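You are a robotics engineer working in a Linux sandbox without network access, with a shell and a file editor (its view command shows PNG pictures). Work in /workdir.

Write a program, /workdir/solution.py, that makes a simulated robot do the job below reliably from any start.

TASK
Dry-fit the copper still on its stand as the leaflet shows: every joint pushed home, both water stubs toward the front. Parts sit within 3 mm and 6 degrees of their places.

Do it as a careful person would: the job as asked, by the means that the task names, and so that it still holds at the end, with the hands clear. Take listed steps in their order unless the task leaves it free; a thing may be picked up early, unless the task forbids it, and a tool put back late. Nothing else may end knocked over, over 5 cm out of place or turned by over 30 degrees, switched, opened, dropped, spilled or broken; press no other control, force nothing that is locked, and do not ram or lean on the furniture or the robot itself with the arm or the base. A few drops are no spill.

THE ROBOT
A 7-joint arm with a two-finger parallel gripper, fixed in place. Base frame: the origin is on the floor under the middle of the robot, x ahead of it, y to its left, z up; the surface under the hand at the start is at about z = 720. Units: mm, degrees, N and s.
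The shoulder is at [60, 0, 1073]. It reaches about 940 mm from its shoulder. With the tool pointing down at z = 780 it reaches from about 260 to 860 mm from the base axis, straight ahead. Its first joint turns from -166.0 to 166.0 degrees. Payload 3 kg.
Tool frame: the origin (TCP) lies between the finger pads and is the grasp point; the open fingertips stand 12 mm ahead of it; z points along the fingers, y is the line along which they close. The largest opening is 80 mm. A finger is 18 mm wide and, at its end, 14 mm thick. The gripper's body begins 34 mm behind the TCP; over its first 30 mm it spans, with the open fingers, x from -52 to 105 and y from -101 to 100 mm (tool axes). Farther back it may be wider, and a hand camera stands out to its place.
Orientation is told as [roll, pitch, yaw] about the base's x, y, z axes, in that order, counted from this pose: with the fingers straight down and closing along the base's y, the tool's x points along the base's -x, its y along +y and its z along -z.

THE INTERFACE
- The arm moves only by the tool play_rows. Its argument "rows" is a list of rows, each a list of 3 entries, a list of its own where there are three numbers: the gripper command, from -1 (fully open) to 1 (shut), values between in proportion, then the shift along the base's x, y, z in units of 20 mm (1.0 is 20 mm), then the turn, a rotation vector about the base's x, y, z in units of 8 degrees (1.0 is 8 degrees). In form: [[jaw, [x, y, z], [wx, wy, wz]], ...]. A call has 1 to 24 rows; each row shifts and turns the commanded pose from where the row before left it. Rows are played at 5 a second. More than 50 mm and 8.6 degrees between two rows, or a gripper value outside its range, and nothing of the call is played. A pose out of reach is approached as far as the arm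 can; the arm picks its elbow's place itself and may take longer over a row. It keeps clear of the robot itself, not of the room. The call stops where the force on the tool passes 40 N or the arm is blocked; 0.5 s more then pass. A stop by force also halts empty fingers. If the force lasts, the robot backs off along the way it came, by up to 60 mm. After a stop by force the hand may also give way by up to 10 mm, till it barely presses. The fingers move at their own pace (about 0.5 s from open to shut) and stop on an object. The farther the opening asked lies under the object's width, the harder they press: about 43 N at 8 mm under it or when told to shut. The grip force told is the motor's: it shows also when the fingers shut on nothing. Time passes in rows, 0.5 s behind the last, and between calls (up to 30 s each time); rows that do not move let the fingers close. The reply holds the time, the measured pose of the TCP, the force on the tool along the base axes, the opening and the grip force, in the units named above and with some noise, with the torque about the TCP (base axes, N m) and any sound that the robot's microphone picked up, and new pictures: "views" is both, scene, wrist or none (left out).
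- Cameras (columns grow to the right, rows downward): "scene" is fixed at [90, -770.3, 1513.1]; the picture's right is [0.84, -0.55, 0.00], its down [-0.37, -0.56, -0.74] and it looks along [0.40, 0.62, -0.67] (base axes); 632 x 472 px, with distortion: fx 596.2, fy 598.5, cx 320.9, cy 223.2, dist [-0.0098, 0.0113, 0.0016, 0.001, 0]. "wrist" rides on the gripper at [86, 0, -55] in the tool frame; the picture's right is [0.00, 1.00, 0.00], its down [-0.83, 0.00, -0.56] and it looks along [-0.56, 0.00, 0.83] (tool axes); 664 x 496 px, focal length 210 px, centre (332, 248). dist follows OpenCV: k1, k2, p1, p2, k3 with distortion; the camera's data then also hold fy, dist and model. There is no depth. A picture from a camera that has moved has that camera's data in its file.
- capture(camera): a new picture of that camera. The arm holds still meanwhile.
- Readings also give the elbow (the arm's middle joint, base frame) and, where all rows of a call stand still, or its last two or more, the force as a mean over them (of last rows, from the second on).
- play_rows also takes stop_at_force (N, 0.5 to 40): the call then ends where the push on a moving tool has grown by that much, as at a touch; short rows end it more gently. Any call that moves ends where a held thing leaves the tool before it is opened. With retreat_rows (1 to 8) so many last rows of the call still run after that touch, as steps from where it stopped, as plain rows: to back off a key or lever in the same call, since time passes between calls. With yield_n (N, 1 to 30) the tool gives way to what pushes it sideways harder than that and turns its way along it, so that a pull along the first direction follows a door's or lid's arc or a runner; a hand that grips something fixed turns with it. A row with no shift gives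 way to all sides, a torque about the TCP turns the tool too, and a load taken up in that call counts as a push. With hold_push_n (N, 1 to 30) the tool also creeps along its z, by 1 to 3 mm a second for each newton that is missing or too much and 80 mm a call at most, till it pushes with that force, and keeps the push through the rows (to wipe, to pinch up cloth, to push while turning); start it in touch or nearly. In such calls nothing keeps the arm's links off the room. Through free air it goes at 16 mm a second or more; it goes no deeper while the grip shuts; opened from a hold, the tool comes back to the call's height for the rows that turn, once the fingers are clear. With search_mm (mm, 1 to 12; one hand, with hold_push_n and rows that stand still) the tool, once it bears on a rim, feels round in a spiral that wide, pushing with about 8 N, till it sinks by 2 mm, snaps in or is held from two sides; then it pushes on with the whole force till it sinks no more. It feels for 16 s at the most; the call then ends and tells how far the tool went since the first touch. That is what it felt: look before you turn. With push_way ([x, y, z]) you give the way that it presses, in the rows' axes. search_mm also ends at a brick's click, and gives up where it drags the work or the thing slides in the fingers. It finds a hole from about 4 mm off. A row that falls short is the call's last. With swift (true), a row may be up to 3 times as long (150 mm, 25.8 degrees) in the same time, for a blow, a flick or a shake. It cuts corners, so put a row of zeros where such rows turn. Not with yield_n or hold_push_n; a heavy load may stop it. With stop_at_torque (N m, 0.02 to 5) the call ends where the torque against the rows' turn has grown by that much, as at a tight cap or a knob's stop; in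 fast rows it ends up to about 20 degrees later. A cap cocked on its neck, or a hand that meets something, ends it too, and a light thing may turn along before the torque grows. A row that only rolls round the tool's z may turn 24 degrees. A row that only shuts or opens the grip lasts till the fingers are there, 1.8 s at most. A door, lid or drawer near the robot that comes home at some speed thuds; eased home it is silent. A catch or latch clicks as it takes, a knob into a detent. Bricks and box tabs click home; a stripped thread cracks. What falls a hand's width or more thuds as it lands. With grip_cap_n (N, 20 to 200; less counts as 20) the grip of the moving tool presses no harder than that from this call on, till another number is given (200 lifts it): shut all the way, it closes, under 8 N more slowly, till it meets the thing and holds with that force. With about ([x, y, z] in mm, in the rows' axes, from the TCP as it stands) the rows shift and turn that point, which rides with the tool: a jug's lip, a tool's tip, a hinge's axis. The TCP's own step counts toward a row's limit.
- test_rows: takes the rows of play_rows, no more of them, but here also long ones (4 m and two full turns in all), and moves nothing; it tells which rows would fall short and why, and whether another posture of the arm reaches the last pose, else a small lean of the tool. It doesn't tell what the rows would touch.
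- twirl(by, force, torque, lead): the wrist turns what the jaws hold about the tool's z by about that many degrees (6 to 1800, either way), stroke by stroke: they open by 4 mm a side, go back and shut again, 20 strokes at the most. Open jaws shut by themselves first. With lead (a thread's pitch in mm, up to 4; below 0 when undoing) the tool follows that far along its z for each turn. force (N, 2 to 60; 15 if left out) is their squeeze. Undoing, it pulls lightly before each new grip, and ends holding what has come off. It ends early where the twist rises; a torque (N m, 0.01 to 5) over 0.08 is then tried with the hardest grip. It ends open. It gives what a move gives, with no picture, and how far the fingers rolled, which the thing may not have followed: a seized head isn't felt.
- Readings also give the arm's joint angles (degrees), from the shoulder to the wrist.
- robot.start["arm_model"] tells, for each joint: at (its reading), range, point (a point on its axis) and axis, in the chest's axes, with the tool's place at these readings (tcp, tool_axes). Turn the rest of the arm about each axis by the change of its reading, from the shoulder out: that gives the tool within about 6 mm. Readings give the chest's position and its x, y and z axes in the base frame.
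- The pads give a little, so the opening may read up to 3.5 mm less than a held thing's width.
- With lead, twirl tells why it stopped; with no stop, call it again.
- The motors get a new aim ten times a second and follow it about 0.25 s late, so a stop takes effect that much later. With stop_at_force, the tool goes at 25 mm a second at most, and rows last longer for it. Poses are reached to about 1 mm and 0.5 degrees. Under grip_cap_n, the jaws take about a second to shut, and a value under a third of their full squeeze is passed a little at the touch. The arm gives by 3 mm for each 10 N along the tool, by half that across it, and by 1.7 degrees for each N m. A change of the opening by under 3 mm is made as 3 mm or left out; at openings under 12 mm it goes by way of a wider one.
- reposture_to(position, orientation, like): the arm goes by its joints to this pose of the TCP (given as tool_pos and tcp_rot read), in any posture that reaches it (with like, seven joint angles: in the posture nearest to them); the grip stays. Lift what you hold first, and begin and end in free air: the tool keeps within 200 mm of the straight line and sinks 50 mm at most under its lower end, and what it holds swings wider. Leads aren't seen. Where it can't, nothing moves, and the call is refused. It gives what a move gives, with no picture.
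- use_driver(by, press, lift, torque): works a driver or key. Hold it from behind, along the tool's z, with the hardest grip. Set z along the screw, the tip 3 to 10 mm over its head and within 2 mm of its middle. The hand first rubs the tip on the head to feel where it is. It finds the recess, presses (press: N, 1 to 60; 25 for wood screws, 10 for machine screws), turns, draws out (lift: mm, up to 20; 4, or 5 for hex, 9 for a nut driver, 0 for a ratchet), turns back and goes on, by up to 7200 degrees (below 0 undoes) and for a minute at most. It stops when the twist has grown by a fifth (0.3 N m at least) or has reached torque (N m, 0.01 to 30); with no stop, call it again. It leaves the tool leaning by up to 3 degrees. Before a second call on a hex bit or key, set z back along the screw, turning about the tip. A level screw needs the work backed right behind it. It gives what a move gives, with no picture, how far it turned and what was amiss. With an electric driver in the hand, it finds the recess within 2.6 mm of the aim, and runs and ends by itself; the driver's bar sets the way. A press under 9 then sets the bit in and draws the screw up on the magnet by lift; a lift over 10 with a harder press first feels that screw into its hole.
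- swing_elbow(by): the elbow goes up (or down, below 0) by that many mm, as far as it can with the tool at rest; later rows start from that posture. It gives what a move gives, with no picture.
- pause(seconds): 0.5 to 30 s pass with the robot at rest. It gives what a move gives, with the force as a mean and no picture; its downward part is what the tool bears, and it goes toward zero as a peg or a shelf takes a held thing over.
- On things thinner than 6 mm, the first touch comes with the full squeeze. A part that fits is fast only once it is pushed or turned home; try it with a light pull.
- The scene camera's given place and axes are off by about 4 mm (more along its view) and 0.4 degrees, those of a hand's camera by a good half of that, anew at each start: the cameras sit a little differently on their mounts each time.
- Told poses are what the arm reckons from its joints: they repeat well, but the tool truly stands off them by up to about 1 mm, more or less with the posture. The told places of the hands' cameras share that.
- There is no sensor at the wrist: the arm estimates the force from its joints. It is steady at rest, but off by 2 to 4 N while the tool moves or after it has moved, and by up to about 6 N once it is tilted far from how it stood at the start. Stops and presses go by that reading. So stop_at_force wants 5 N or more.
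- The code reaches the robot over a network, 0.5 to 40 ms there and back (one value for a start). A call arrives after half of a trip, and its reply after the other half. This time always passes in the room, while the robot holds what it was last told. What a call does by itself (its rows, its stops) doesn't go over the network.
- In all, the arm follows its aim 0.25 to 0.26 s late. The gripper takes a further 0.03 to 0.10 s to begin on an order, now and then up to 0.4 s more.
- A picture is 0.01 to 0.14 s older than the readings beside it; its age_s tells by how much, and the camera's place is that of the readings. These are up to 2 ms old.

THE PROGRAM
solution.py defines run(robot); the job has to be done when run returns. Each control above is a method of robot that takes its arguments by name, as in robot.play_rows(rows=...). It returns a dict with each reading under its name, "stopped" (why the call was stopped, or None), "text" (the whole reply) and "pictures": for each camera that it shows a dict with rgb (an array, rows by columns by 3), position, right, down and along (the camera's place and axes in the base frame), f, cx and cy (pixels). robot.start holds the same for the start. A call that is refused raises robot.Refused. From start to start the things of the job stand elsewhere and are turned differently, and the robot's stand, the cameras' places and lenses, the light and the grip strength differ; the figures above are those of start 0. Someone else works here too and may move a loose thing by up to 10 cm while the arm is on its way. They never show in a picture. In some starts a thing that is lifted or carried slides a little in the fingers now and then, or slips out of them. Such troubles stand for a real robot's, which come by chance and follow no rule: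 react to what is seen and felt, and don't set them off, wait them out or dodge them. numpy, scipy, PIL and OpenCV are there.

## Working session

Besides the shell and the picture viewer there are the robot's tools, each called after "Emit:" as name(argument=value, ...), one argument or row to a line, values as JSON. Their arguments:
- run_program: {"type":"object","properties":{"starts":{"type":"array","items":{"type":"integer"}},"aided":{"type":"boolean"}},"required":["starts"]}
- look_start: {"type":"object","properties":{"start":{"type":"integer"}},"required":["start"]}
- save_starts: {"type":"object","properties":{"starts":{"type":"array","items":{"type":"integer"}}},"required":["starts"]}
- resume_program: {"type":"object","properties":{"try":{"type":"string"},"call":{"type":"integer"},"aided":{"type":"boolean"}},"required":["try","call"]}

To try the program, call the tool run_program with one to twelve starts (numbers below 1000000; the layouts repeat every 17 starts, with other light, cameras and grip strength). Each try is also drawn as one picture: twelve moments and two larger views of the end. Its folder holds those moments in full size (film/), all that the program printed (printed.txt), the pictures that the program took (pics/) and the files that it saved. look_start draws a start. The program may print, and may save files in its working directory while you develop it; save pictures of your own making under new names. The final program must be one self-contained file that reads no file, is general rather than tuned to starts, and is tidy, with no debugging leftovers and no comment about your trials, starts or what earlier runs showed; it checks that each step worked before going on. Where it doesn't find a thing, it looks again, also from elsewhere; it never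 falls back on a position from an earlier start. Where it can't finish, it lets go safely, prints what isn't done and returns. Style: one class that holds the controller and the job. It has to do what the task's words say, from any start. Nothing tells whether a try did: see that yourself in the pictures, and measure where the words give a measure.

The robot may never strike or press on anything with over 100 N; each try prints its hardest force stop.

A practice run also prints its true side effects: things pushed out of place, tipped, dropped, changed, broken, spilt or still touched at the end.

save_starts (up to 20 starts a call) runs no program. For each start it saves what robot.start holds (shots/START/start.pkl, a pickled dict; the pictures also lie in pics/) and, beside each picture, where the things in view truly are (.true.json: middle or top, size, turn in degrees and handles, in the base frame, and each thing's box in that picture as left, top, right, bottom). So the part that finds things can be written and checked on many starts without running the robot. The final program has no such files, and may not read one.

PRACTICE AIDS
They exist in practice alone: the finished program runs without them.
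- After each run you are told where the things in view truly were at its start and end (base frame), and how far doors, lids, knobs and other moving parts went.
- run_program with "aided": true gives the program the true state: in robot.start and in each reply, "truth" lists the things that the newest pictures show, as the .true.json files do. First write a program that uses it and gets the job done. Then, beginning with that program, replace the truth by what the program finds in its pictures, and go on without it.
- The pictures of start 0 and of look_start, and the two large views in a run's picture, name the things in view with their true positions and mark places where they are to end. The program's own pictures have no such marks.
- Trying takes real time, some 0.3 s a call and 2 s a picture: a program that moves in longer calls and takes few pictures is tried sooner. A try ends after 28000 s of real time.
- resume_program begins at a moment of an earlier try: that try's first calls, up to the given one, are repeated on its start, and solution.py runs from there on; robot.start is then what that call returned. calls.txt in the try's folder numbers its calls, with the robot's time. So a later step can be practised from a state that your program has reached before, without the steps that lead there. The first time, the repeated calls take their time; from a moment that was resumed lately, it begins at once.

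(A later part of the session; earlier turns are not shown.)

```bash
cd /workdir; ls; ls dev dev/src; wc -l dev/src/*
```

```text
__pycache__
dev
pics
runs
shots
solution.py
start0
dev:
base.py
cache
cal0.pkl
cam.py
dims.py
ed.py
ev_drop.py
ev_find.py
ev_held.py
ev_held2.py
ev_kit.py
ev_plan.py
ev_route.py
ev_seam.py
ev_slide.py
ev_stock.py
ev_survey.py
ev_tee.py
final.py
fit0.py
hops.py
kin.py
leaflet.png
lg.sh
mk.py
odd.sh
src
src_019
src_020
src_022
src_026
src_026b
src_027
still.py
t_survey.py
tail.py
tr.py
undef.py
util.py

dev/src:
00_head.py
10_arm.py
20_see.py
30_kit.py
35_parts.py
40_plan.py
50_handle.py
60_job.py
   301 dev/src/00_head.py
   357 dev/src/10_arm.py
   236 dev/src/20_see.py
    76 dev/src/30_kit.py
   244 dev/src/35_parts.py
   189 dev/src/40_plan.py
   392 dev/src/50_handle.py
   302 dev/src/60_job.py
  2097 total
```

```bash
cd /workdir; cat dev/src/00_head.py dev/src/10_arm.py dev/src/20_see.py
```

```text
"""Dry-fits the copper table still on its stand, in the order of the leaflet.

The wrist camera is calibrated on the stand, and every part is found and measured by fitting its
outline to the pictures. Grasps and paths are planned against a model of the arm and the table.
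Lengths are in mm, angles in degrees; a pose is a 4 x 4 matrix in the robot's base frame.
"""
from collections import Counter
from functools import cache
from itertools import product
from types import SimpleNamespace as Record
from warnings import catch_warnings, simplefilter

import cv2
import numpy as np
from numpy.linalg import inv, norm
from scipy.spatial import cKDTree
from scipy.spatial.transform import Rotation

X, Y, Z = np.eye(3)


def shift(vector):
    """The pose that only shifts."""
    pose = np.eye(4)
    pose[:3, 3] = vector
    return pose


def turn(axis, degrees=1.0, about=(0, 0, 0)):
    """The pose that turns by axis * degrees about a point."""
    pose = np.eye(4)
    pose[:3, :3] = Rotation.from_rotvec(np.asarray(axis, float) * degrees, degrees=True).as_matrix()
    pose[:3, 3] = about - pose[:3, :3] @ about
    return pose


def apply(pose, points):
    return np.asarray(points, float) @ pose[:3, :3].T + pose[:3, 3]


def difference(a, b):
    """The shift and the rotation vector that lead from pose a to pose b."""
    return b[:3, 3] - a[:3, 3], Rotation.from_matrix(b[:3, :3] @ a[:3, :3].T).as_rotvec(degrees=True)


def moved(pose, step, spin):
    """The pose shifted by step and turned about its own origin by the rotation vector spin."""
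    return shift(step) @ turn(spin, about=pose[:3, 3]) @ pose


def between(a, b, share):
    step, spin = difference(a, b)
    return moved(a, step * share, spin * share)


def angle(a, b):
    return np.degrees(np.arctan2(norm(np.cross(a, b)), np.dot(a, b)))


def aligning(a, b, about):
    """The least turn about a point that takes direction a to direction b."""
    axis = np.cross(a, b)
    return turn(axis / (norm(axis) + 1e-12), angle(a, b), about)


def bearing(vector):
    return np.degrees(np.arctan2(vector[1], vector[0]))


def wrap(degrees):
    return (degrees + 180) % 360 - 180


def spun_like(pose, model):
    """The pose turned about its own z axis as far as the model is."""
    return pose @ turn(Z, bearing((inv(pose) @ model)[:3, 0]))


def lathe(profile, bores=(0, 0), smooth=(), frame=np.eye(4)):
    """A turned shell: its (radius, height) corners, its end bores and the corners that show no edge."""
    return Record(profile=np.array(profile, float), bores=bores, smooth=smooth, frame=frame)


def tube(radius, length, bore):
    return lathe([(radius, 0), (radius, length)], (bore, bore))


def skin(lathes, grow=0.0, spacing=5):
    """Points spread over turned shells, `grow` mm outside their surface."""
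    points = []
    for shell in lathes:
        profile = shell.profile + (grow, 0)
        profile[[0, -1], 1] += -grow, grow
        for a, b in zip(profile, profile[1:]):
            for radius, height in np.linspace(a, b, int(norm(b - a) / spacing) + 2):
                around = np.linspace(0, 2 * np.pi, 4 * int(1.6 * radius / spacing + 2), endpoint=False)
                ring = np.c_[radius * np.cos(around), radius * np.sin(around), 0 * around + height]
                points.append(apply(shell.frame, ring))
    return np.vstack(points)


def shape(*lathes, boxes=()):
    """A body made of turned shells and boxes."""
    return Record(lathes=lathes, boxes=np.array(boxes, float).reshape(-1, 2, 3), points=skin(lathes))


# The parts, each with its origin in the middle of its foot.
ALONG_X = turn(Y, 90)
BRANCH = shift((0, 0, 29)) @ ALONG_X
SHAPES = {
    "boiler": shape(lathe([(59.8, 0), (59.8, 85.4)], (0, 58.65))),
    "cone": shape(lathe([(61.2, 0), (61.2, 9.3), (57, 9.3), (30.2, 45.9), (26.2, 46), (26.2, 58.5)],
                        (60, 24.75), smooth=(4,))),
    "collar": shape(tube(28.6, 26.6, 27.35)),
    "cap": shape(lathe([(26, 0), (26, 11), (30, 11.1), (30, 12.3), (22.5, 12.3), (22.5, 27.3)],
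                       (24.8, 21.3), smooth=(1, 2, 4))),
    "column": shape(tube(20.5, 80.3, 19.2)),
    "reducer": shape(lathe([(22.15, 0), (22.15, 31.4), (10.7, 49), (9.05, 50.7), (9.05, 68)],
                           (20.8, 7.75), smooth=(2,))),
    "stub": shape(tube(7.9, 46, 6.9)),
    "pipe": shape(tube(7.85, 273.9, 6.9)),
    "jacket": shape(tube(11, 120, 10.15)),
    "tee": shape(lathe([(12.35, 0), (12.35, 40), (8.95, 44), (8.95, 57.7)], (11.15, 7.95), smooth=(1, 2)),
                 lathe([(8.95, 11), (8.95, 26.7)], (0, 7.9), smooth=(0,), frame=BRANCH)),
    "swan neck": shape(
        lathe([(9, -66), (9, -50), (7.8, -49.9), (7.8, 49.9), (9, 50), (9, 66)], smooth=(0, 2, 3, 5),
              frame=shift((0, 0, 27.1)) @ ALONG_X),
        *[lathe([(9.1, 0), (9.1, 16)], (7.9, 0), smooth=(1,), frame=shift((x, 0, 0))) for x in (-75, 75)],
        *[lathe([(8, -8), (8, 8)], smooth=(0, 1), frame=shift((73 * side, 0, 24.5)) @ turn(Y, -45 * side))
          for side in (-1, 1)]),
}

RIVETS = np.array([(60.8, 0, height) for height in (15, 33, 51, 69)])
PIPE_TOP = shape(lathe([(7.85, 220), (7.85, 273.9)], (0, 6.9), smooth=(0,)))

KIT = ("boiler", "cone", "collar", "cap", "column", "reducer", "stub", "pipe", "tee", "stub", "jacket", "tee", "stub",
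       "swan neck")
SEARCH_ORDER = ("boiler", "cone", "swan neck", "cap", "reducer", "collar", "column", "pipe", "jacket", "stub", "tee")
FOUND, SURE = 1.15, 1.55  # scores of a part in the overview
CLOSE_BLURS = (5, 3, 1.6, 0.9, 0.6)  # pixels, from the first round of a fit to the last
GONE, SEEN, CLEAR = 0.25, 0.36, 0.55  # shares of an outline that the pictures confirm

# How each part can rest, and the steps in which it is tried turned about the vertical.
UPRIGHT, LYING, UPSIDE_DOWN = np.eye(4), turn(X, 90), turn(X, 180)
RESTS = {
    "boiler": [(UPRIGHT, [0]), (turn(X, 9), range(0, 360, 45)), (LYING, range(0, 360, 20))],
    "cone": [(UPRIGHT, [0]), (turn(X, 9), range(0, 360, 45)), (turn(X, 125.4), range(0, 360, 20))],
    "collar": [(UPRIGHT, [0]), (LYING, range(0, 180, 15))],
    "cap": [(UPRIGHT, [0]), (UPSIDE_DOWN, [0]), (turn(X, 70), range(0, 360, 20)), (turn(X, 116.6), range(0, 360, 20))],
    "column": [(UPRIGHT, [0]), (LYING, range(0, 180, 10))],
    "reducer": [(UPRIGHT, [0]), (LYING, range(0, 360, 15)), (turn(X, 109.7), range(0, 360, 15))],
    "stub": [(UPRIGHT, [0]), (LYING, range(0, 180, 15))],
    "pipe": [(UPRIGHT, [0]), (LYING, range(0, 180, 3))],
    "jacket": [(UPRIGHT, [0]), (LYING, range(0, 180, 6))],
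    "tee": [(UPRIGHT, range(0, 360, 20)), (UPSIDE_DOWN, range(0, 360, 20))] + [
        (LYING @ turn(Z, roll), range(0, 360, 15)) for roll in (-10, 35, 70, 110, 145, 190)],
    "swan neck": [(UPRIGHT, range(0, 180, 5)), (turn(Y, 4.6), range(0, 360, 5)), (turn(X, 100), range(0, 360, 5))],
}
ON_ITS_SIDE = {"boiler": [], "cone": [turn(X, 125.4)], "cap": [turn(X, 70), turn(X, 116.6)],
               "tee": [LYING @ turn(Z, -8), LYING @ turn(Z, 188)], "swan neck": [turn(X, 100)]}
KEYED = ("tee", "swan neck")
REVERSIBLE = ("collar", "column", "stub", "pipe", "jacket")

# Where each part can be gripped, the best place first: the place on the part and the width there.
HOLDS = {
    "boiler": [(shift((0, 59.2, 73)), 1.2)],
    "cone": [(shift(60 * Z), 52.4)],
    "collar": [(shift(19 * Z), 57.2)],
    "cap": [(shift(26 * Z), 45)],
    "column": [(shift(66 * Z), 41), (shift(55 * Z), 41)],
    "reducer": [(shift(64 * Z), 18.1), (shift(22 * Z), 44.3)],
    "stub": [(shift(height * Z), 15.8) for height in (38, 31, 23, 25, 21)],
    "pipe": [(shift(height * Z), 15.7) for height in (260, 130, 160)],
    "jacket": [(shift(height * Z), 22) for height in (95, 75, 110, 60)],
    "tee": [(shift(height * Z), 24.6 if height < 40 else 17.9) for height in (33, 9, 5, 56, 53)],
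    "swan neck": [(shift((x, 0, 27.1)), 15.6) for x in (0, -25, 25)],
}
MAKESHIFT_HOLDS = {  # good enough to move a part out of a tight spot
    "cone": [(shift((0, 60.6, -3)), 1.2)],
    "collar": [(shift((0, 28, 19)), 1.2), (shift(13.3 * Z) @ LYING, 26.6)],
    "cap": [(shift(11.7 * Z), 60)],
    "column": [(shift(40 * Z), 41), (shift(76 * Z), 41)],
    "pipe": [(shift(height * Z), 15.7) for height in (195, 230)],
    "swan neck": [(shift((57, 0, 27.1)), 18), (shift((75, 0, 6)) @ turn(Z, 90), 18.2)],
}


def template(body, count=120):
    """Points just inside a body and points in the air round it."""
    inside, outside = skin(body.lathes, -2, 3), skin(body.lathes, 7, 4)
    outside = outside[cKDTree(body.points).query(outside)[0] > 6]
    return [np.random.default_rng(0).permutation(points)[:count] for points in (inside, outside)]


TEMPLATES = {kind: template(body) for kind, body in SHAPES.items()}
SHOULDERS = {"tee": (lathe([(12.35, 42), (8.95, 47)]),)}  # slopes that would squeeze a part out of the fingers
PART_CLOUDS = {kind: cKDTree(skin(body.lathes + SHOULDERS.get(kind, ()), spacing=3)) for kind, body in SHAPES.items()}
TILTS = (0, 15, 30, 45, 52, 58, 65, 72, 80, 90, 100, 108, 112, 122, 128, 135, 150, 165, 180)
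ROLLS = {"swan neck": (0, -25, 25, -90, 90, -100, 100)}
SHORTS = {"swan neck": (0, 4, 8, 10)}  # how far the TCP may stay back from the place of a hold
HOVER, SHOVE, LIFTS = 50, 90, {"pipe": 70, "jacket": 55}

# The kit's frame lies on the board under the middle of the stand; x runs from the boiler to the
# condenser and y to the back.
BOILER_AT, SOCKET_AT = np.array([-55.0, 0, 0]), np.array([95.0, 0, 0])
BOARD, PLATE = ((-420, -185, -12), (420, 115, 0)), ((-140, -75, 0), (140, 75, 10))
TABLE_LEVEL, WALL_AT, FRONT_ROW = -12, 430, 140
SOCKET = shape(lathe([(14, 10), (14, 80.4)], (0, 9.05), frame=shift(SOCKET_AT)))
STAND = shape(*SOCKET.lathes, boxes=[PLATE, BOARD])
PINS = shape(*[lathe([(5, 10), (5, 14), (2, 21.5)], smooth=(0, 1),
                     frame=shift(BOILER_AT) @ turn(Z, way) @ shift(65.4 * X)) for way in (30, 150, 270)])
PEGS = [skin([lathe([(radius, 0), (radius, height), (0.1, height + 0.1)], frame=shift((x, y, 0)))])
        for x, y, radius, height in ((215, 70, 19, 14), (-215, -120, 20, 12), (290, -10, 10, 16), (370, -5, 6.5, 12),
                                     (210, -10, 7, 14), (295, 75, 6.5, 50), (370, 75, 9.5, 30), (-75, -140, 7, 8),
                                     (75, -140, 7, 8))]
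CRADLES, CRADLE_LEVEL = np.array([(240, -100, 0), (310, -100, 0)], float), 8
CHOCKS = np.array([at + (x, side * y, z) for at in CRADLES for x, side, y, z in
                   product((-11.5, -8.5, 8.5, 11.5), (-1, 1), (11, 14, 17), (2, 5, 8, 11, 14))])
FITTINGS = np.vstack([SOCKET.points, PINS.points, *PEGS, CHOCKS])
SPACE_CORNER, SPACE_CELLS, CELL = np.array([-612, -300, TABLE_LEVEL]), (408, 240, 50), 3

# The leaflet's steps: the part, the earlier steps whose parts it goes onto (none: the stand), its place
# on the first of them, and how far before its seat it has to get past a rim.
TO_FRONT = turn(Z, -90)
BOILER, RISER, PIPE, LOWER_TEE, LOWER_STUB, JACKET, UPPER_TEE, UPPER_STUB, SWAN_NECK = 0, *range(6, 14)
THREADED, WATER_STUBS = (LOWER_TEE, JACKET, UPPER_TEE), (LOWER_STUB, UPPER_STUB)
FACING = {BOILER: 3.5, LOWER_TEE: 12, UPPER_TEE: 12, LOWER_STUB: 3.5, UPPER_STUB: 3.5}  # degrees off the front
STEPS = [Record(name=name, kind=kind, bases=bases, place=place, gates=gates) for name, kind, bases, place, gates in (
    ("boiler", "boiler", (), shift(BOILER_AT + 10 * Z) @ TO_FRONT, (12,)),
    ("vapour cone", "cone", (0,), shift(77 * Z), (8.4,)),
    ("collar", "collar", (1,), shift(46 * Z), (12.5,)),
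    ("cap", "cap", (2,), shift(15.2 * Z), (11.4,)),
    ("column tube", "column", (3,), shift(12 * Z), (15.3,)),
    ("reducer", "reducer", (4,), shift(52.7 * Z), (27.6,)),
    ("riser stub", "stub", (5,), shift(55.7 * Z), (12.3,)),
    ("condenser pipe", "pipe", (), shift(SOCKET_AT + 40.3 * Z), (40.1,)),
    ("lower tee", "tee", (PIPE,), shift(97.8 * Z) @ TO_FRONT @ UPSIDE_DOWN, (233.8,)),
    ("lower water stub", "stub", (LOWER_TEE,), BRANCH @ shift(15 * Z), (11.7,)),
    ("water jacket", "jacket", (PIPE, LOWER_TEE), shift(78.8 * Z), (195.1, 19)),
    ("upper tee", "tee", (PIPE, JACKET), shift(179.8 * Z) @ TO_FRONT, (94.1, 19)),
    ("upper water stub", "stub", (UPPER_TEE,), BRANCH @ shift(15 * Z), (11.7,)),
    ("swan neck", "swan neck", (RISER, PIPE), shift((75, 0, 33)), (13,)))]
SURVEY, CHECK, ATTEMPTS = -1, len(STEPS), 14
SWAN_ENDS = np.array([-75 * X, 75 * X])
HOPS = sorted(((i + j / 2, j * 0.866) for i, j in product(range(-4, 5), repeat=2) if abs(i + j) < 5), key=norm)

# The arm: modified Denavit-Hartenberg rows (a, d, alpha, sign and offset of the reading).
LINKS = ((0, 0, 0, 1, 0), (0, 0, -90, 1, 0), (0, 316, 90, 1, 0), (82.5, 0, 90, -1, 0),
         (-82.5, 384, -90, 1, 0), (0, 0, 90, -1, 180), (88, 0, 90, 1, 0))
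FLANGE = shift((0, 0, 207)) @ turn(Z, 180)
JOINT_RANGE = np.array([(-145, 145), (-85, 85), (-145, 145), (38, 166), (-145, 145), (-20, 140), (-191, 101)], float)
EASY_POSTURE = np.array([0, 0, 0, 115, 0, 65, -45.0])
FOLDED = 213  # the elbow's reading less the shoulder's, with the hand drawn in to the robot's foot
ARM_BALLS = np.array([  # link, centre and radius
    (2, 0, 0, -150, 62), (2, 0, 0, -80, 62), (2, 82, 60, 0, 60), (3, 0, 0, 0, 60), (3, 0, 0, 60, 60),
    (3, -82, 70, 0, 62), (4, 0, 0, -250, 62), (4, 0, 20, -200, 60), (4, 0, 70, -150, 42), (4, 0, 85, -100, 38),
    (4, 0, 90, -50, 40), (4, 0, 80, 0, 54), (4, 0, 35, 0, 56), (5, 0, 0, 8, 56), (5, 45, 5, 0, 52),
    (5, 88, 38, 0, 48), (5, 88, 5, 0, 48), (5, 88, -25, 0, 48)], float)
FOOT_AND_MAST = skin([  # from the shoulder
    lathe([(105, -340), (100, -200), (75, -150), (75, -40)]),
    lathe([(25, -340), (25, 440), (60, 460), (60, 530)], frame=shift((-215, 165, 0)))], spacing=14)
HAND_BOXES = np.array([
    ((-21, -102, -104), (21, 102, -35)), ((-53, -19, -88), (-20, 19, -46)), ((-32, -32, -112), (32, 32, -70)),
    ((-30, -92, -150), (30, 104, -104)), ((-44, -22, -165), (44, 22, -110)), ((-36, -36, -165), (36, 36, -110)),
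    ((20, -9, -104), (55, 9, -78)), ((55, -9, -92), (80, 9, -66)), ((74, -14, -87), (108, 14, -52))], float)
FINGER_BOXES = np.array([
    ((-9, 0, -9), (9, 14, 12)), ((-10, 6, -20), (10, 22, -9)), ((-11, 9, -36), (11, 27, -20))], float)
BOX_CORNERS = np.array(list(product((False, True), repeat=3)))
FINGERS_DOWN = turn(Y, 180)
CAMERA_MOUNT = shift((85.5, 0, -55)) @ turn(Y, -34.23) @ turn(Z, 90)
SIGHT_LINE = turn(Y, -57)
SLIDING, SWINGING = (6, 0.2, 6, 0.05, 0.05, 0.05), (6, 0.3, 6, 0.5, 4, 0.5)  # how a part may move between the pads


class Setback(Exception):
    """A step did not work out."""


class StillBuilder:
    """The controller and the job."""

    def __init__(self, robot):
        self.robot = robot
        self.reading = robot.start
        self.aim = self.tool
        self.opening = 80.0
        model = robot.start["arm_model"]
        self.shoulder = np.add(robot.start["chest position"], model["point"][0])
        self.mount = CAMERA_MOUNT
        self.kit = None
        self.false_lead = np.zeros(3)
        self.parts = []
< truncated lines 293-637 >
...s, leg[count - 1]) > 45:
                self.say("STRAYED", how, leg[count - 1].round(), self.joints.round())  #D
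                return False
            leg = leg[count:]
        return True

    def reposture(self, joints, poses):
        """A short stretch by the joints, where the elbow has to go another way than it would."""
        position, angles = self.told(poses[-1])
        try:
            self.reading = self.robot.reposture_to(position=position, orientation=angles, like=joints.tolist())
        except self.robot.Refused:
            self.glide(*poses)
            return
        self.aim = poses[-1]
        if self.reading["stopped"]:
            self.aim = self.tool
            raise Setback(self.reading["stopped"])

    def set_fingers(self, opening):
        self.opening = float(np.clip(opening, 0, 80))
        self.play([], rest=1)

    # ---------------------------------------------------------------- pictures and outlines

    def view(self, picture, reading):
        """A wrist picture with the tool's pose, as brightness and two colour differences."""
        left, _, right = np.linalg.svd(np.c_[picture["right"], picture["down"], picture["along"]])
        tool = shift(reading["tool_pos"])
        tool[:3, :3] = left @ right @ CAMERA_MOUNT[:3, :3].T
        rgb = picture["rgb"].astype(np.float32)
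        rgb *= 110 / max(rgb[:300].mean(), 30)
        image = cv2.GaussianBlur(rgb @ np.float32([[.33, 1.1, .3], [.45, -1.1, .3], [.22, 0, -.6]]), (0, 0), 0.5)
        grain = np.median(norm(image[:300, 1:] - image[:300, :-1], axis=2))
        return Record(tool=tool, rgb=rgb, image=image, faint=2.5 + 0.8 * grain, opening=reading["width"],
                      focus=picture["f"], centre=np.array([picture["cx"], picture["cy"]]) - 0.5,
                      held=self.carried())

    def carried(self):
        """What the hand holds, as a list of bodies with their poses in the tool's frame."""
        return [(SHAPES[self.held.kind], self.held.in_hand)] if self.held else []

    def snap(self):
        return self.view(self.robot.capture(camera="wrist")["pictures"]["wrist"], self.reading)

    def project(self, view, points):
        """Pixels, depths and whether the points are inside the picture."""
        local = apply(inv(view.tool @ self.mount), points)
        depth = np.maximum(local[..., 2:], 1)
        pixels = local[..., :2] / depth * view.focus + view.centre
        inside = (local[..., 2] > 15) & ((pixels > 4) & (pixels < 2 * view.centre - 4)).all(-1)
        return pixels, depth, inside

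    @staticmethod
    def behind_boxes(points, eye, boxes, grow):
        rays = (eye - points)[:, None]
        rays = np.where(abs(rays) < 1e-9, 1e-9, rays)
        a, b = (boxes[:, 0] - grow - points[:, None]) / rays, (boxes[:, 1] + grow - points[:, None]) / rays
        enter, leave = np.minimum(a, b).max(2), np.maximum(a, b).min(2)
        return ((enter < leave) & (leave > 0.003) & (enter < 1)).any(1)

    def behind_hand(self, view, points):
        to_tool = inv(view.tool)
        boxes = np.concatenate([HAND_BOXES[:1], self.finger_boxes(view.opening)])
        points, eye = apply(to_tool, points), self.mount[:3, 3]
        hidden = [self.behind(body, pose, points, eye) for body, pose in view.held]
        return np.any([self.behind_boxes(points, eye, boxes, 0.8), *hidden], 0)

    def behind(self, body, pose, points, eye):
        """Which points a body hides from the eye."""
        hidden = self.behind_boxes(apply(inv(pose), points), apply(inv(pose), eye), body.boxes, -0.2)
        for shell in body.lathes:
            to_shell = inv(pose @ shell.frame)
            start = apply(to_shell, points)
            ray = apply(to_shell, eye) - start
            length = norm(ray, axis=1, keepdims=True)
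            ray /= length
            radius, height = shell.profile[:, 0] - 0.4, shell.profile[:, 1].copy()
            height[[0, -1]] += 0.15, -0.15
            rise = np.maximum(np.diff(height), 1e-3)
            slope = np.diff(radius) / rise
            here, change = radius[:-1] + slope * (start[:, 2:] - height[:-1]), slope * ray[:, 2:]
            a = (ray[:, :2] ** 2).sum(1, keepdims=True) - change ** 2 + 1e-12
            b = (ray[:, :2] * start[:, :2]).sum(1, keepdims=True) - here * change
            root = b * b - a * ((start[:, :2] ** 2).sum(1, keepdims=True) - here ** 2)
            for side in (1, -1):
                far = (side * np.sqrt(np.maximum(root, 0)) - b) / a
                share = (start[:, 2:] + far * ray[:, 2:] - height[:-1]) / rise
                hidden |= ((root > 0) & (far > 0.3) & (far < length) & (share >= 0) & (share <= 1)).any(1)
        return hidden

    def outline(self, body, pose, eye, spacing):
        """Points on a body's visible edges, with tangents, outward directions and polarity.

        The polarity is 1 at a bore's edge (darker inside), -1 at the rim round it and 0 elsewhere.
        """
        pieces = []

        def add(frame, points, tangents, outward, polarity):
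            tangents, outward = (np.broadcast_to(v, points.shape) @ frame[:3, :3].T for v in (tangents, outward))
            pieces.append((apply(frame, points), tangents, outward, np.full(len(points), polarity)))

        def add_line(frame, a, b, outward):
            count = int(np.clip(norm(b - a) / spacing, 1, 40))
            add(frame, a + (np.arange(count)[:, None] + 0.5) / count * (b - a), b - a, outward, 0)

        for shell in body.lathes:
            frame, profile = pose @ shell.frame, shell.profile
            seen_from = apply(inv(frame), eye)
            rings = {i: (*corner, 0) for i, corner in enumerate(profile) if i not in shell.smooth}
            for end, bore, side in ((0, shell.bores[0], -1), (len(profile) - 1, shell.bores[1], 1)):
                if bore and side * (seen_from[2] - profile[end, 1]) > 0:
                    rings[end], rings[-1 - end] = (*profile[end], -1), (bore, profile[end, 1], 1)
            for radius, height, polarity in rings.values():
                around = np.linspace(0, 2 * np.pi, int(np.clip(2 * np.pi * radius / spacing, 10, 90)), endpoint=False)
                outward = np.c_[np.cos(around), np.sin(around), 0 * around]
                add(frame, outward * radius + height * Z, np.cross(Z, outward), outward, polarity)
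            for (r0, z0), (r1, z1) in zip(profile, profile[1:]):
                if z1 - z0 > 3:
                    cosine = (r0 + (r1 - r0) / (z1 - z0) * (seen_from[2] - z0)) / (norm(seen_from[:2]) + 1e-9)
                    for side in (1, -1) if abs(cosine) < 1 else ():
                        around = np.arctan2(seen_from[1], seen_from[0]) + side * np.arccos(cosine)
                        outward = np.array([np.cos(around), np.sin(around), 0])
                        add_line(frame, outward * r0 + z0 * Z, outward * r1 + z1 * Z, outward)
        for (x0, y0, _), (x1, y1, top) in body.boxes:
            corners = np.array([(x0, y0, top), (x1, y0, top), (x1, y1, top), (x0, y1, top)])
            for a, b in zip(corners, np.roll(corners, 1, 0)):
                add_line(pose, a, b, np.cross(Z, b - a))
        points, *rest = (np.concatenate(column) for column in zip(*pieces))
        seen = ~self.behind(body, pose, points, eye)
        return [column[seen] for column in (points, *rest)]

    def edges(self, body, pose, view, reach, others):
        """Looks across the outline, `reach` pixels either way, for edges in the picture."""
        camera = view.tool @ self.mount
        eye = camera[:3, 3]
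        spacing = max(1.5, 3 * norm(eye - apply(pose, body.points.mean(0))) / view.focus)
        points, tangents, outward, polarity = self.outline(body, pose, eye, spacing)
        pixels, depth, seen = self.project(view, points)
        seen &= ~self.behind_hand(view, points)
        for other, other_pose in others:
            if seen.any():
                seen[seen] = ~self.behind(other, other_pose, points[seen], eye)
        if seen.sum() < 5:
            return None
        share = seen.mean()
        points, tangents, outward, polarity, pixels, depth = (
            column[seen] for column in (points, tangents, outward, polarity, pixels, depth))
        slope = (view.focus * camera[:3, :2].T - (pixels - view.centre)[..., None] * camera[:3, 2]) / depth[..., None]
        along = (slope @ tangents[..., None])[..., 0]
        along /= norm(along, axis=1, keepdims=True) + 1e-9
        across = along[:, ::-1] * (1, -1)
        across *= np.where(np.einsum("ni,nij,nj->n", across, slope, outward) < 0, -1, 1)[:, None]
        offsets = np.arange(-reach - 1, reach + 1.1, 0.5)
        profile = 0
        for side in (-1, 0, 1):
            where = np.float32((pixels + side * along)[:, None] + offsets[:, None] * across[:, None])
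            profile += cv2.remap(view.image, where, None, cv2.INTER_CUBIC, borderMode=cv2.BORDER_REPLICATE) / 3
        change = profile[:, 2:] - profile[:, :-2]
        strength = norm(change, axis=2)
        before, here, after = strength[:, :-2], strength[:, 1:-1], strength[:, 2:]
        peak = (here > before) & (here >= after)
        weight = peak * (here ** 2 / (here ** 2 + view.faint ** 2)) ** 2
        weight *= np.where(polarity[:, None] * change[:, 1:-1, 0] < 0, 0.1, 1)
        place = offsets[2:-2] + peak * 0.25 * (before - after) / np.minimum(before - 2 * here + after, -1e-6)
        return Record(points=points, pixels=pixels, polarity=polarity, place=place, weight=weight, view=view,
                      share=share, gain=np.einsum("ni,nij->nj", across, slope))

    @staticmethod
    def match(found, expected, blur):
        """For each outline point the edge near its expected offset, and how sure that is."""
        near = found.weight * np.exp(-0.5 * ((found.place - expected[:, None]) / blur) ** 2)
        total = near.sum(1)
        return (near * found.place).sum(1) / (total + 1e-9), total / (total + 0.15) * found.weight.max(1)

    def fit(self, body, pose, views, spread, frame=None, blurs=(3, 1.6, 0.9, 0.6), others=(), prior=None,
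            calibrate=False):
        """Fits a body's pose to the pictures; returns it with the share of the outline that is seen.

        `spread` tells how far the pose may stray from `prior` along and about the axes of `frame`.
        With `calibrate` the camera's place on the hand is fitted too.
        """
        frame = shift(pose[:3, 3]) if frame is None else frame
        prior = pose if prior is None else prior
        stiffness = np.r_[spread, (4, 4, 4, 0.5, 0.5, 0.5)][:12 if calibrate else 6] ** -2.0
        for blur in blurs:
            seen = [self.edges(body, pose, view, int(2 * blur + 2), others) for view in views]
            seen = [found for found in seen if found]
            if not seen:
                return pose, 0.0
            stray = np.concatenate(difference(np.eye(4), inv(frame) @ pose @ inv(prior) @ frame))
            if calibrate:
                stray = np.r_[stray, np.concatenate(difference(np.eye(4), inv(CAMERA_MOUNT) @ self.mount))]
            for found in seen:
                movers = [(frame, 1)] + [(found.view.tool @ self.mount, -1)] * calibrate
                found.rows = np.hstack([sign * effect @ mover[:3, :3] for mover, sign in movers for effect in (
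                    found.gain, np.radians(np.cross(found.points - mover[:3, 3], found.gain)))])
            step = np.zeros(len(stiffness))
            for _ in range(5):
                matrix, vector = np.diag(stiffness), -stiffness * stray
                for found in seen:
                    offset, weight = self.match(found, found.rows @ step, blur)
                    weighted = found.rows.T * weight / max(blur, 1) ** 2
                    matrix, vector = matrix + weighted @ found.rows, vector + weighted @ offset
                step = np.linalg.solve(matrix, vector)
            pose = frame @ shift(step[:3]) @ turn(step[3:6]) @ inv(frame) @ pose
            if calibrate:
                self.mount = self.mount @ shift(step[6:9]) @ turn(step[9:])
        hits = [(found.weight * np.exp(-(found.place - (found.rows @ step)[:, None]) ** 2)).max(1) for found in seen]
        return pose, np.concatenate(hits).mean()

    def viewpoints(self, point, distance, azimuth, slant, off_axis=(25, 10, 40)):
        """Tool poses from which the camera sees a point, those nearest the wish first.

        The camera looks along `azimuth` and `slant` degrees off the vertical; the point lies
        `off_axis` degrees from the fingers' direction.
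        """
        options = []
        for swing, lean, (rank, off), farther in product(range(-180, 180, 20), (0, -15, 15, 30), enumerate(off_axis),
                                                        (1, 1.3, 1.7)):
            cost = abs(swing) / 30 + abs(lean) / 15 + rank * 0.7 + 5 * (farther - 1)
            options.append((cost, azimuth + swing, slant + lean, off, distance * farther))
        for _, way, lean, off, far in sorted(options):
            eye = apply(shift(point) @ turn(Z, way) @ turn(Y, -lean), far * Z)
            yield shift(eye) @ turn(Z, way) @ turn(Y, off - lean) @ FINGERS_DOWN @ shift(-self.mount[:3, 3])

    def look_from(self, poses, margin=25):
        """Goes to the first of these poses that is free and in easy reach, and takes a picture."""
        cloud, poses = self.obstacles(), list(poses)
        hand = np.concatenate([HAND_BOXES, self.finger_boxes(self.opening)])
        for limit, pose in [*product([2.2], poses[:80]), *product([np.inf], poses)]:
            if self.in_reach(pose) and self.gap(pose, hand, cloud) >= margin:
                for joints in self.postures(pose):
                    if self.awkwardness(joints) < limit and self.all_gap(joints, cloud) >= margin:
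                        self.travel(joints)
                        self.play([], rest=1)
                        return self.snap()
        raise Setback("no place to look from")

    def look_across(self, points):
        """Pictures of some points from both sides of the hand's place, to which it comes back."""
        home, cloud, views = self.aim, self.obstacles(), []
        lens = vars(self.lens) | dict(opening=self.reading["width"], held=self.carried())

        def handicap(pose):
            view = Record(**lens | dict(tool=pose))
            offset = (inv(home) @ pose)[:3, 3]
            seen = self.project(view, points)[2] & ~self.behind_hand(view, points)
            return abs(abs(offset[1]) - 40) / 50 + norm(offset[::2]) / 120 - 2 * seen.mean()

        for side in (1, -1):
            options = [shift(up * Z) @ home @ shift((0, side * across, -back))
                       for across, back, up in product((0, 20, 40, 60), (0, 30, 60, 90), (0, 35))]
            pose = next((pose for pose in sorted(options, key=handicap) if self.is_free([home, pose], 12, cloud)), home)
            self.glide(home, pose, rest=2)
            views.append(self.snap())
        self.glide(home)
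        return views
```

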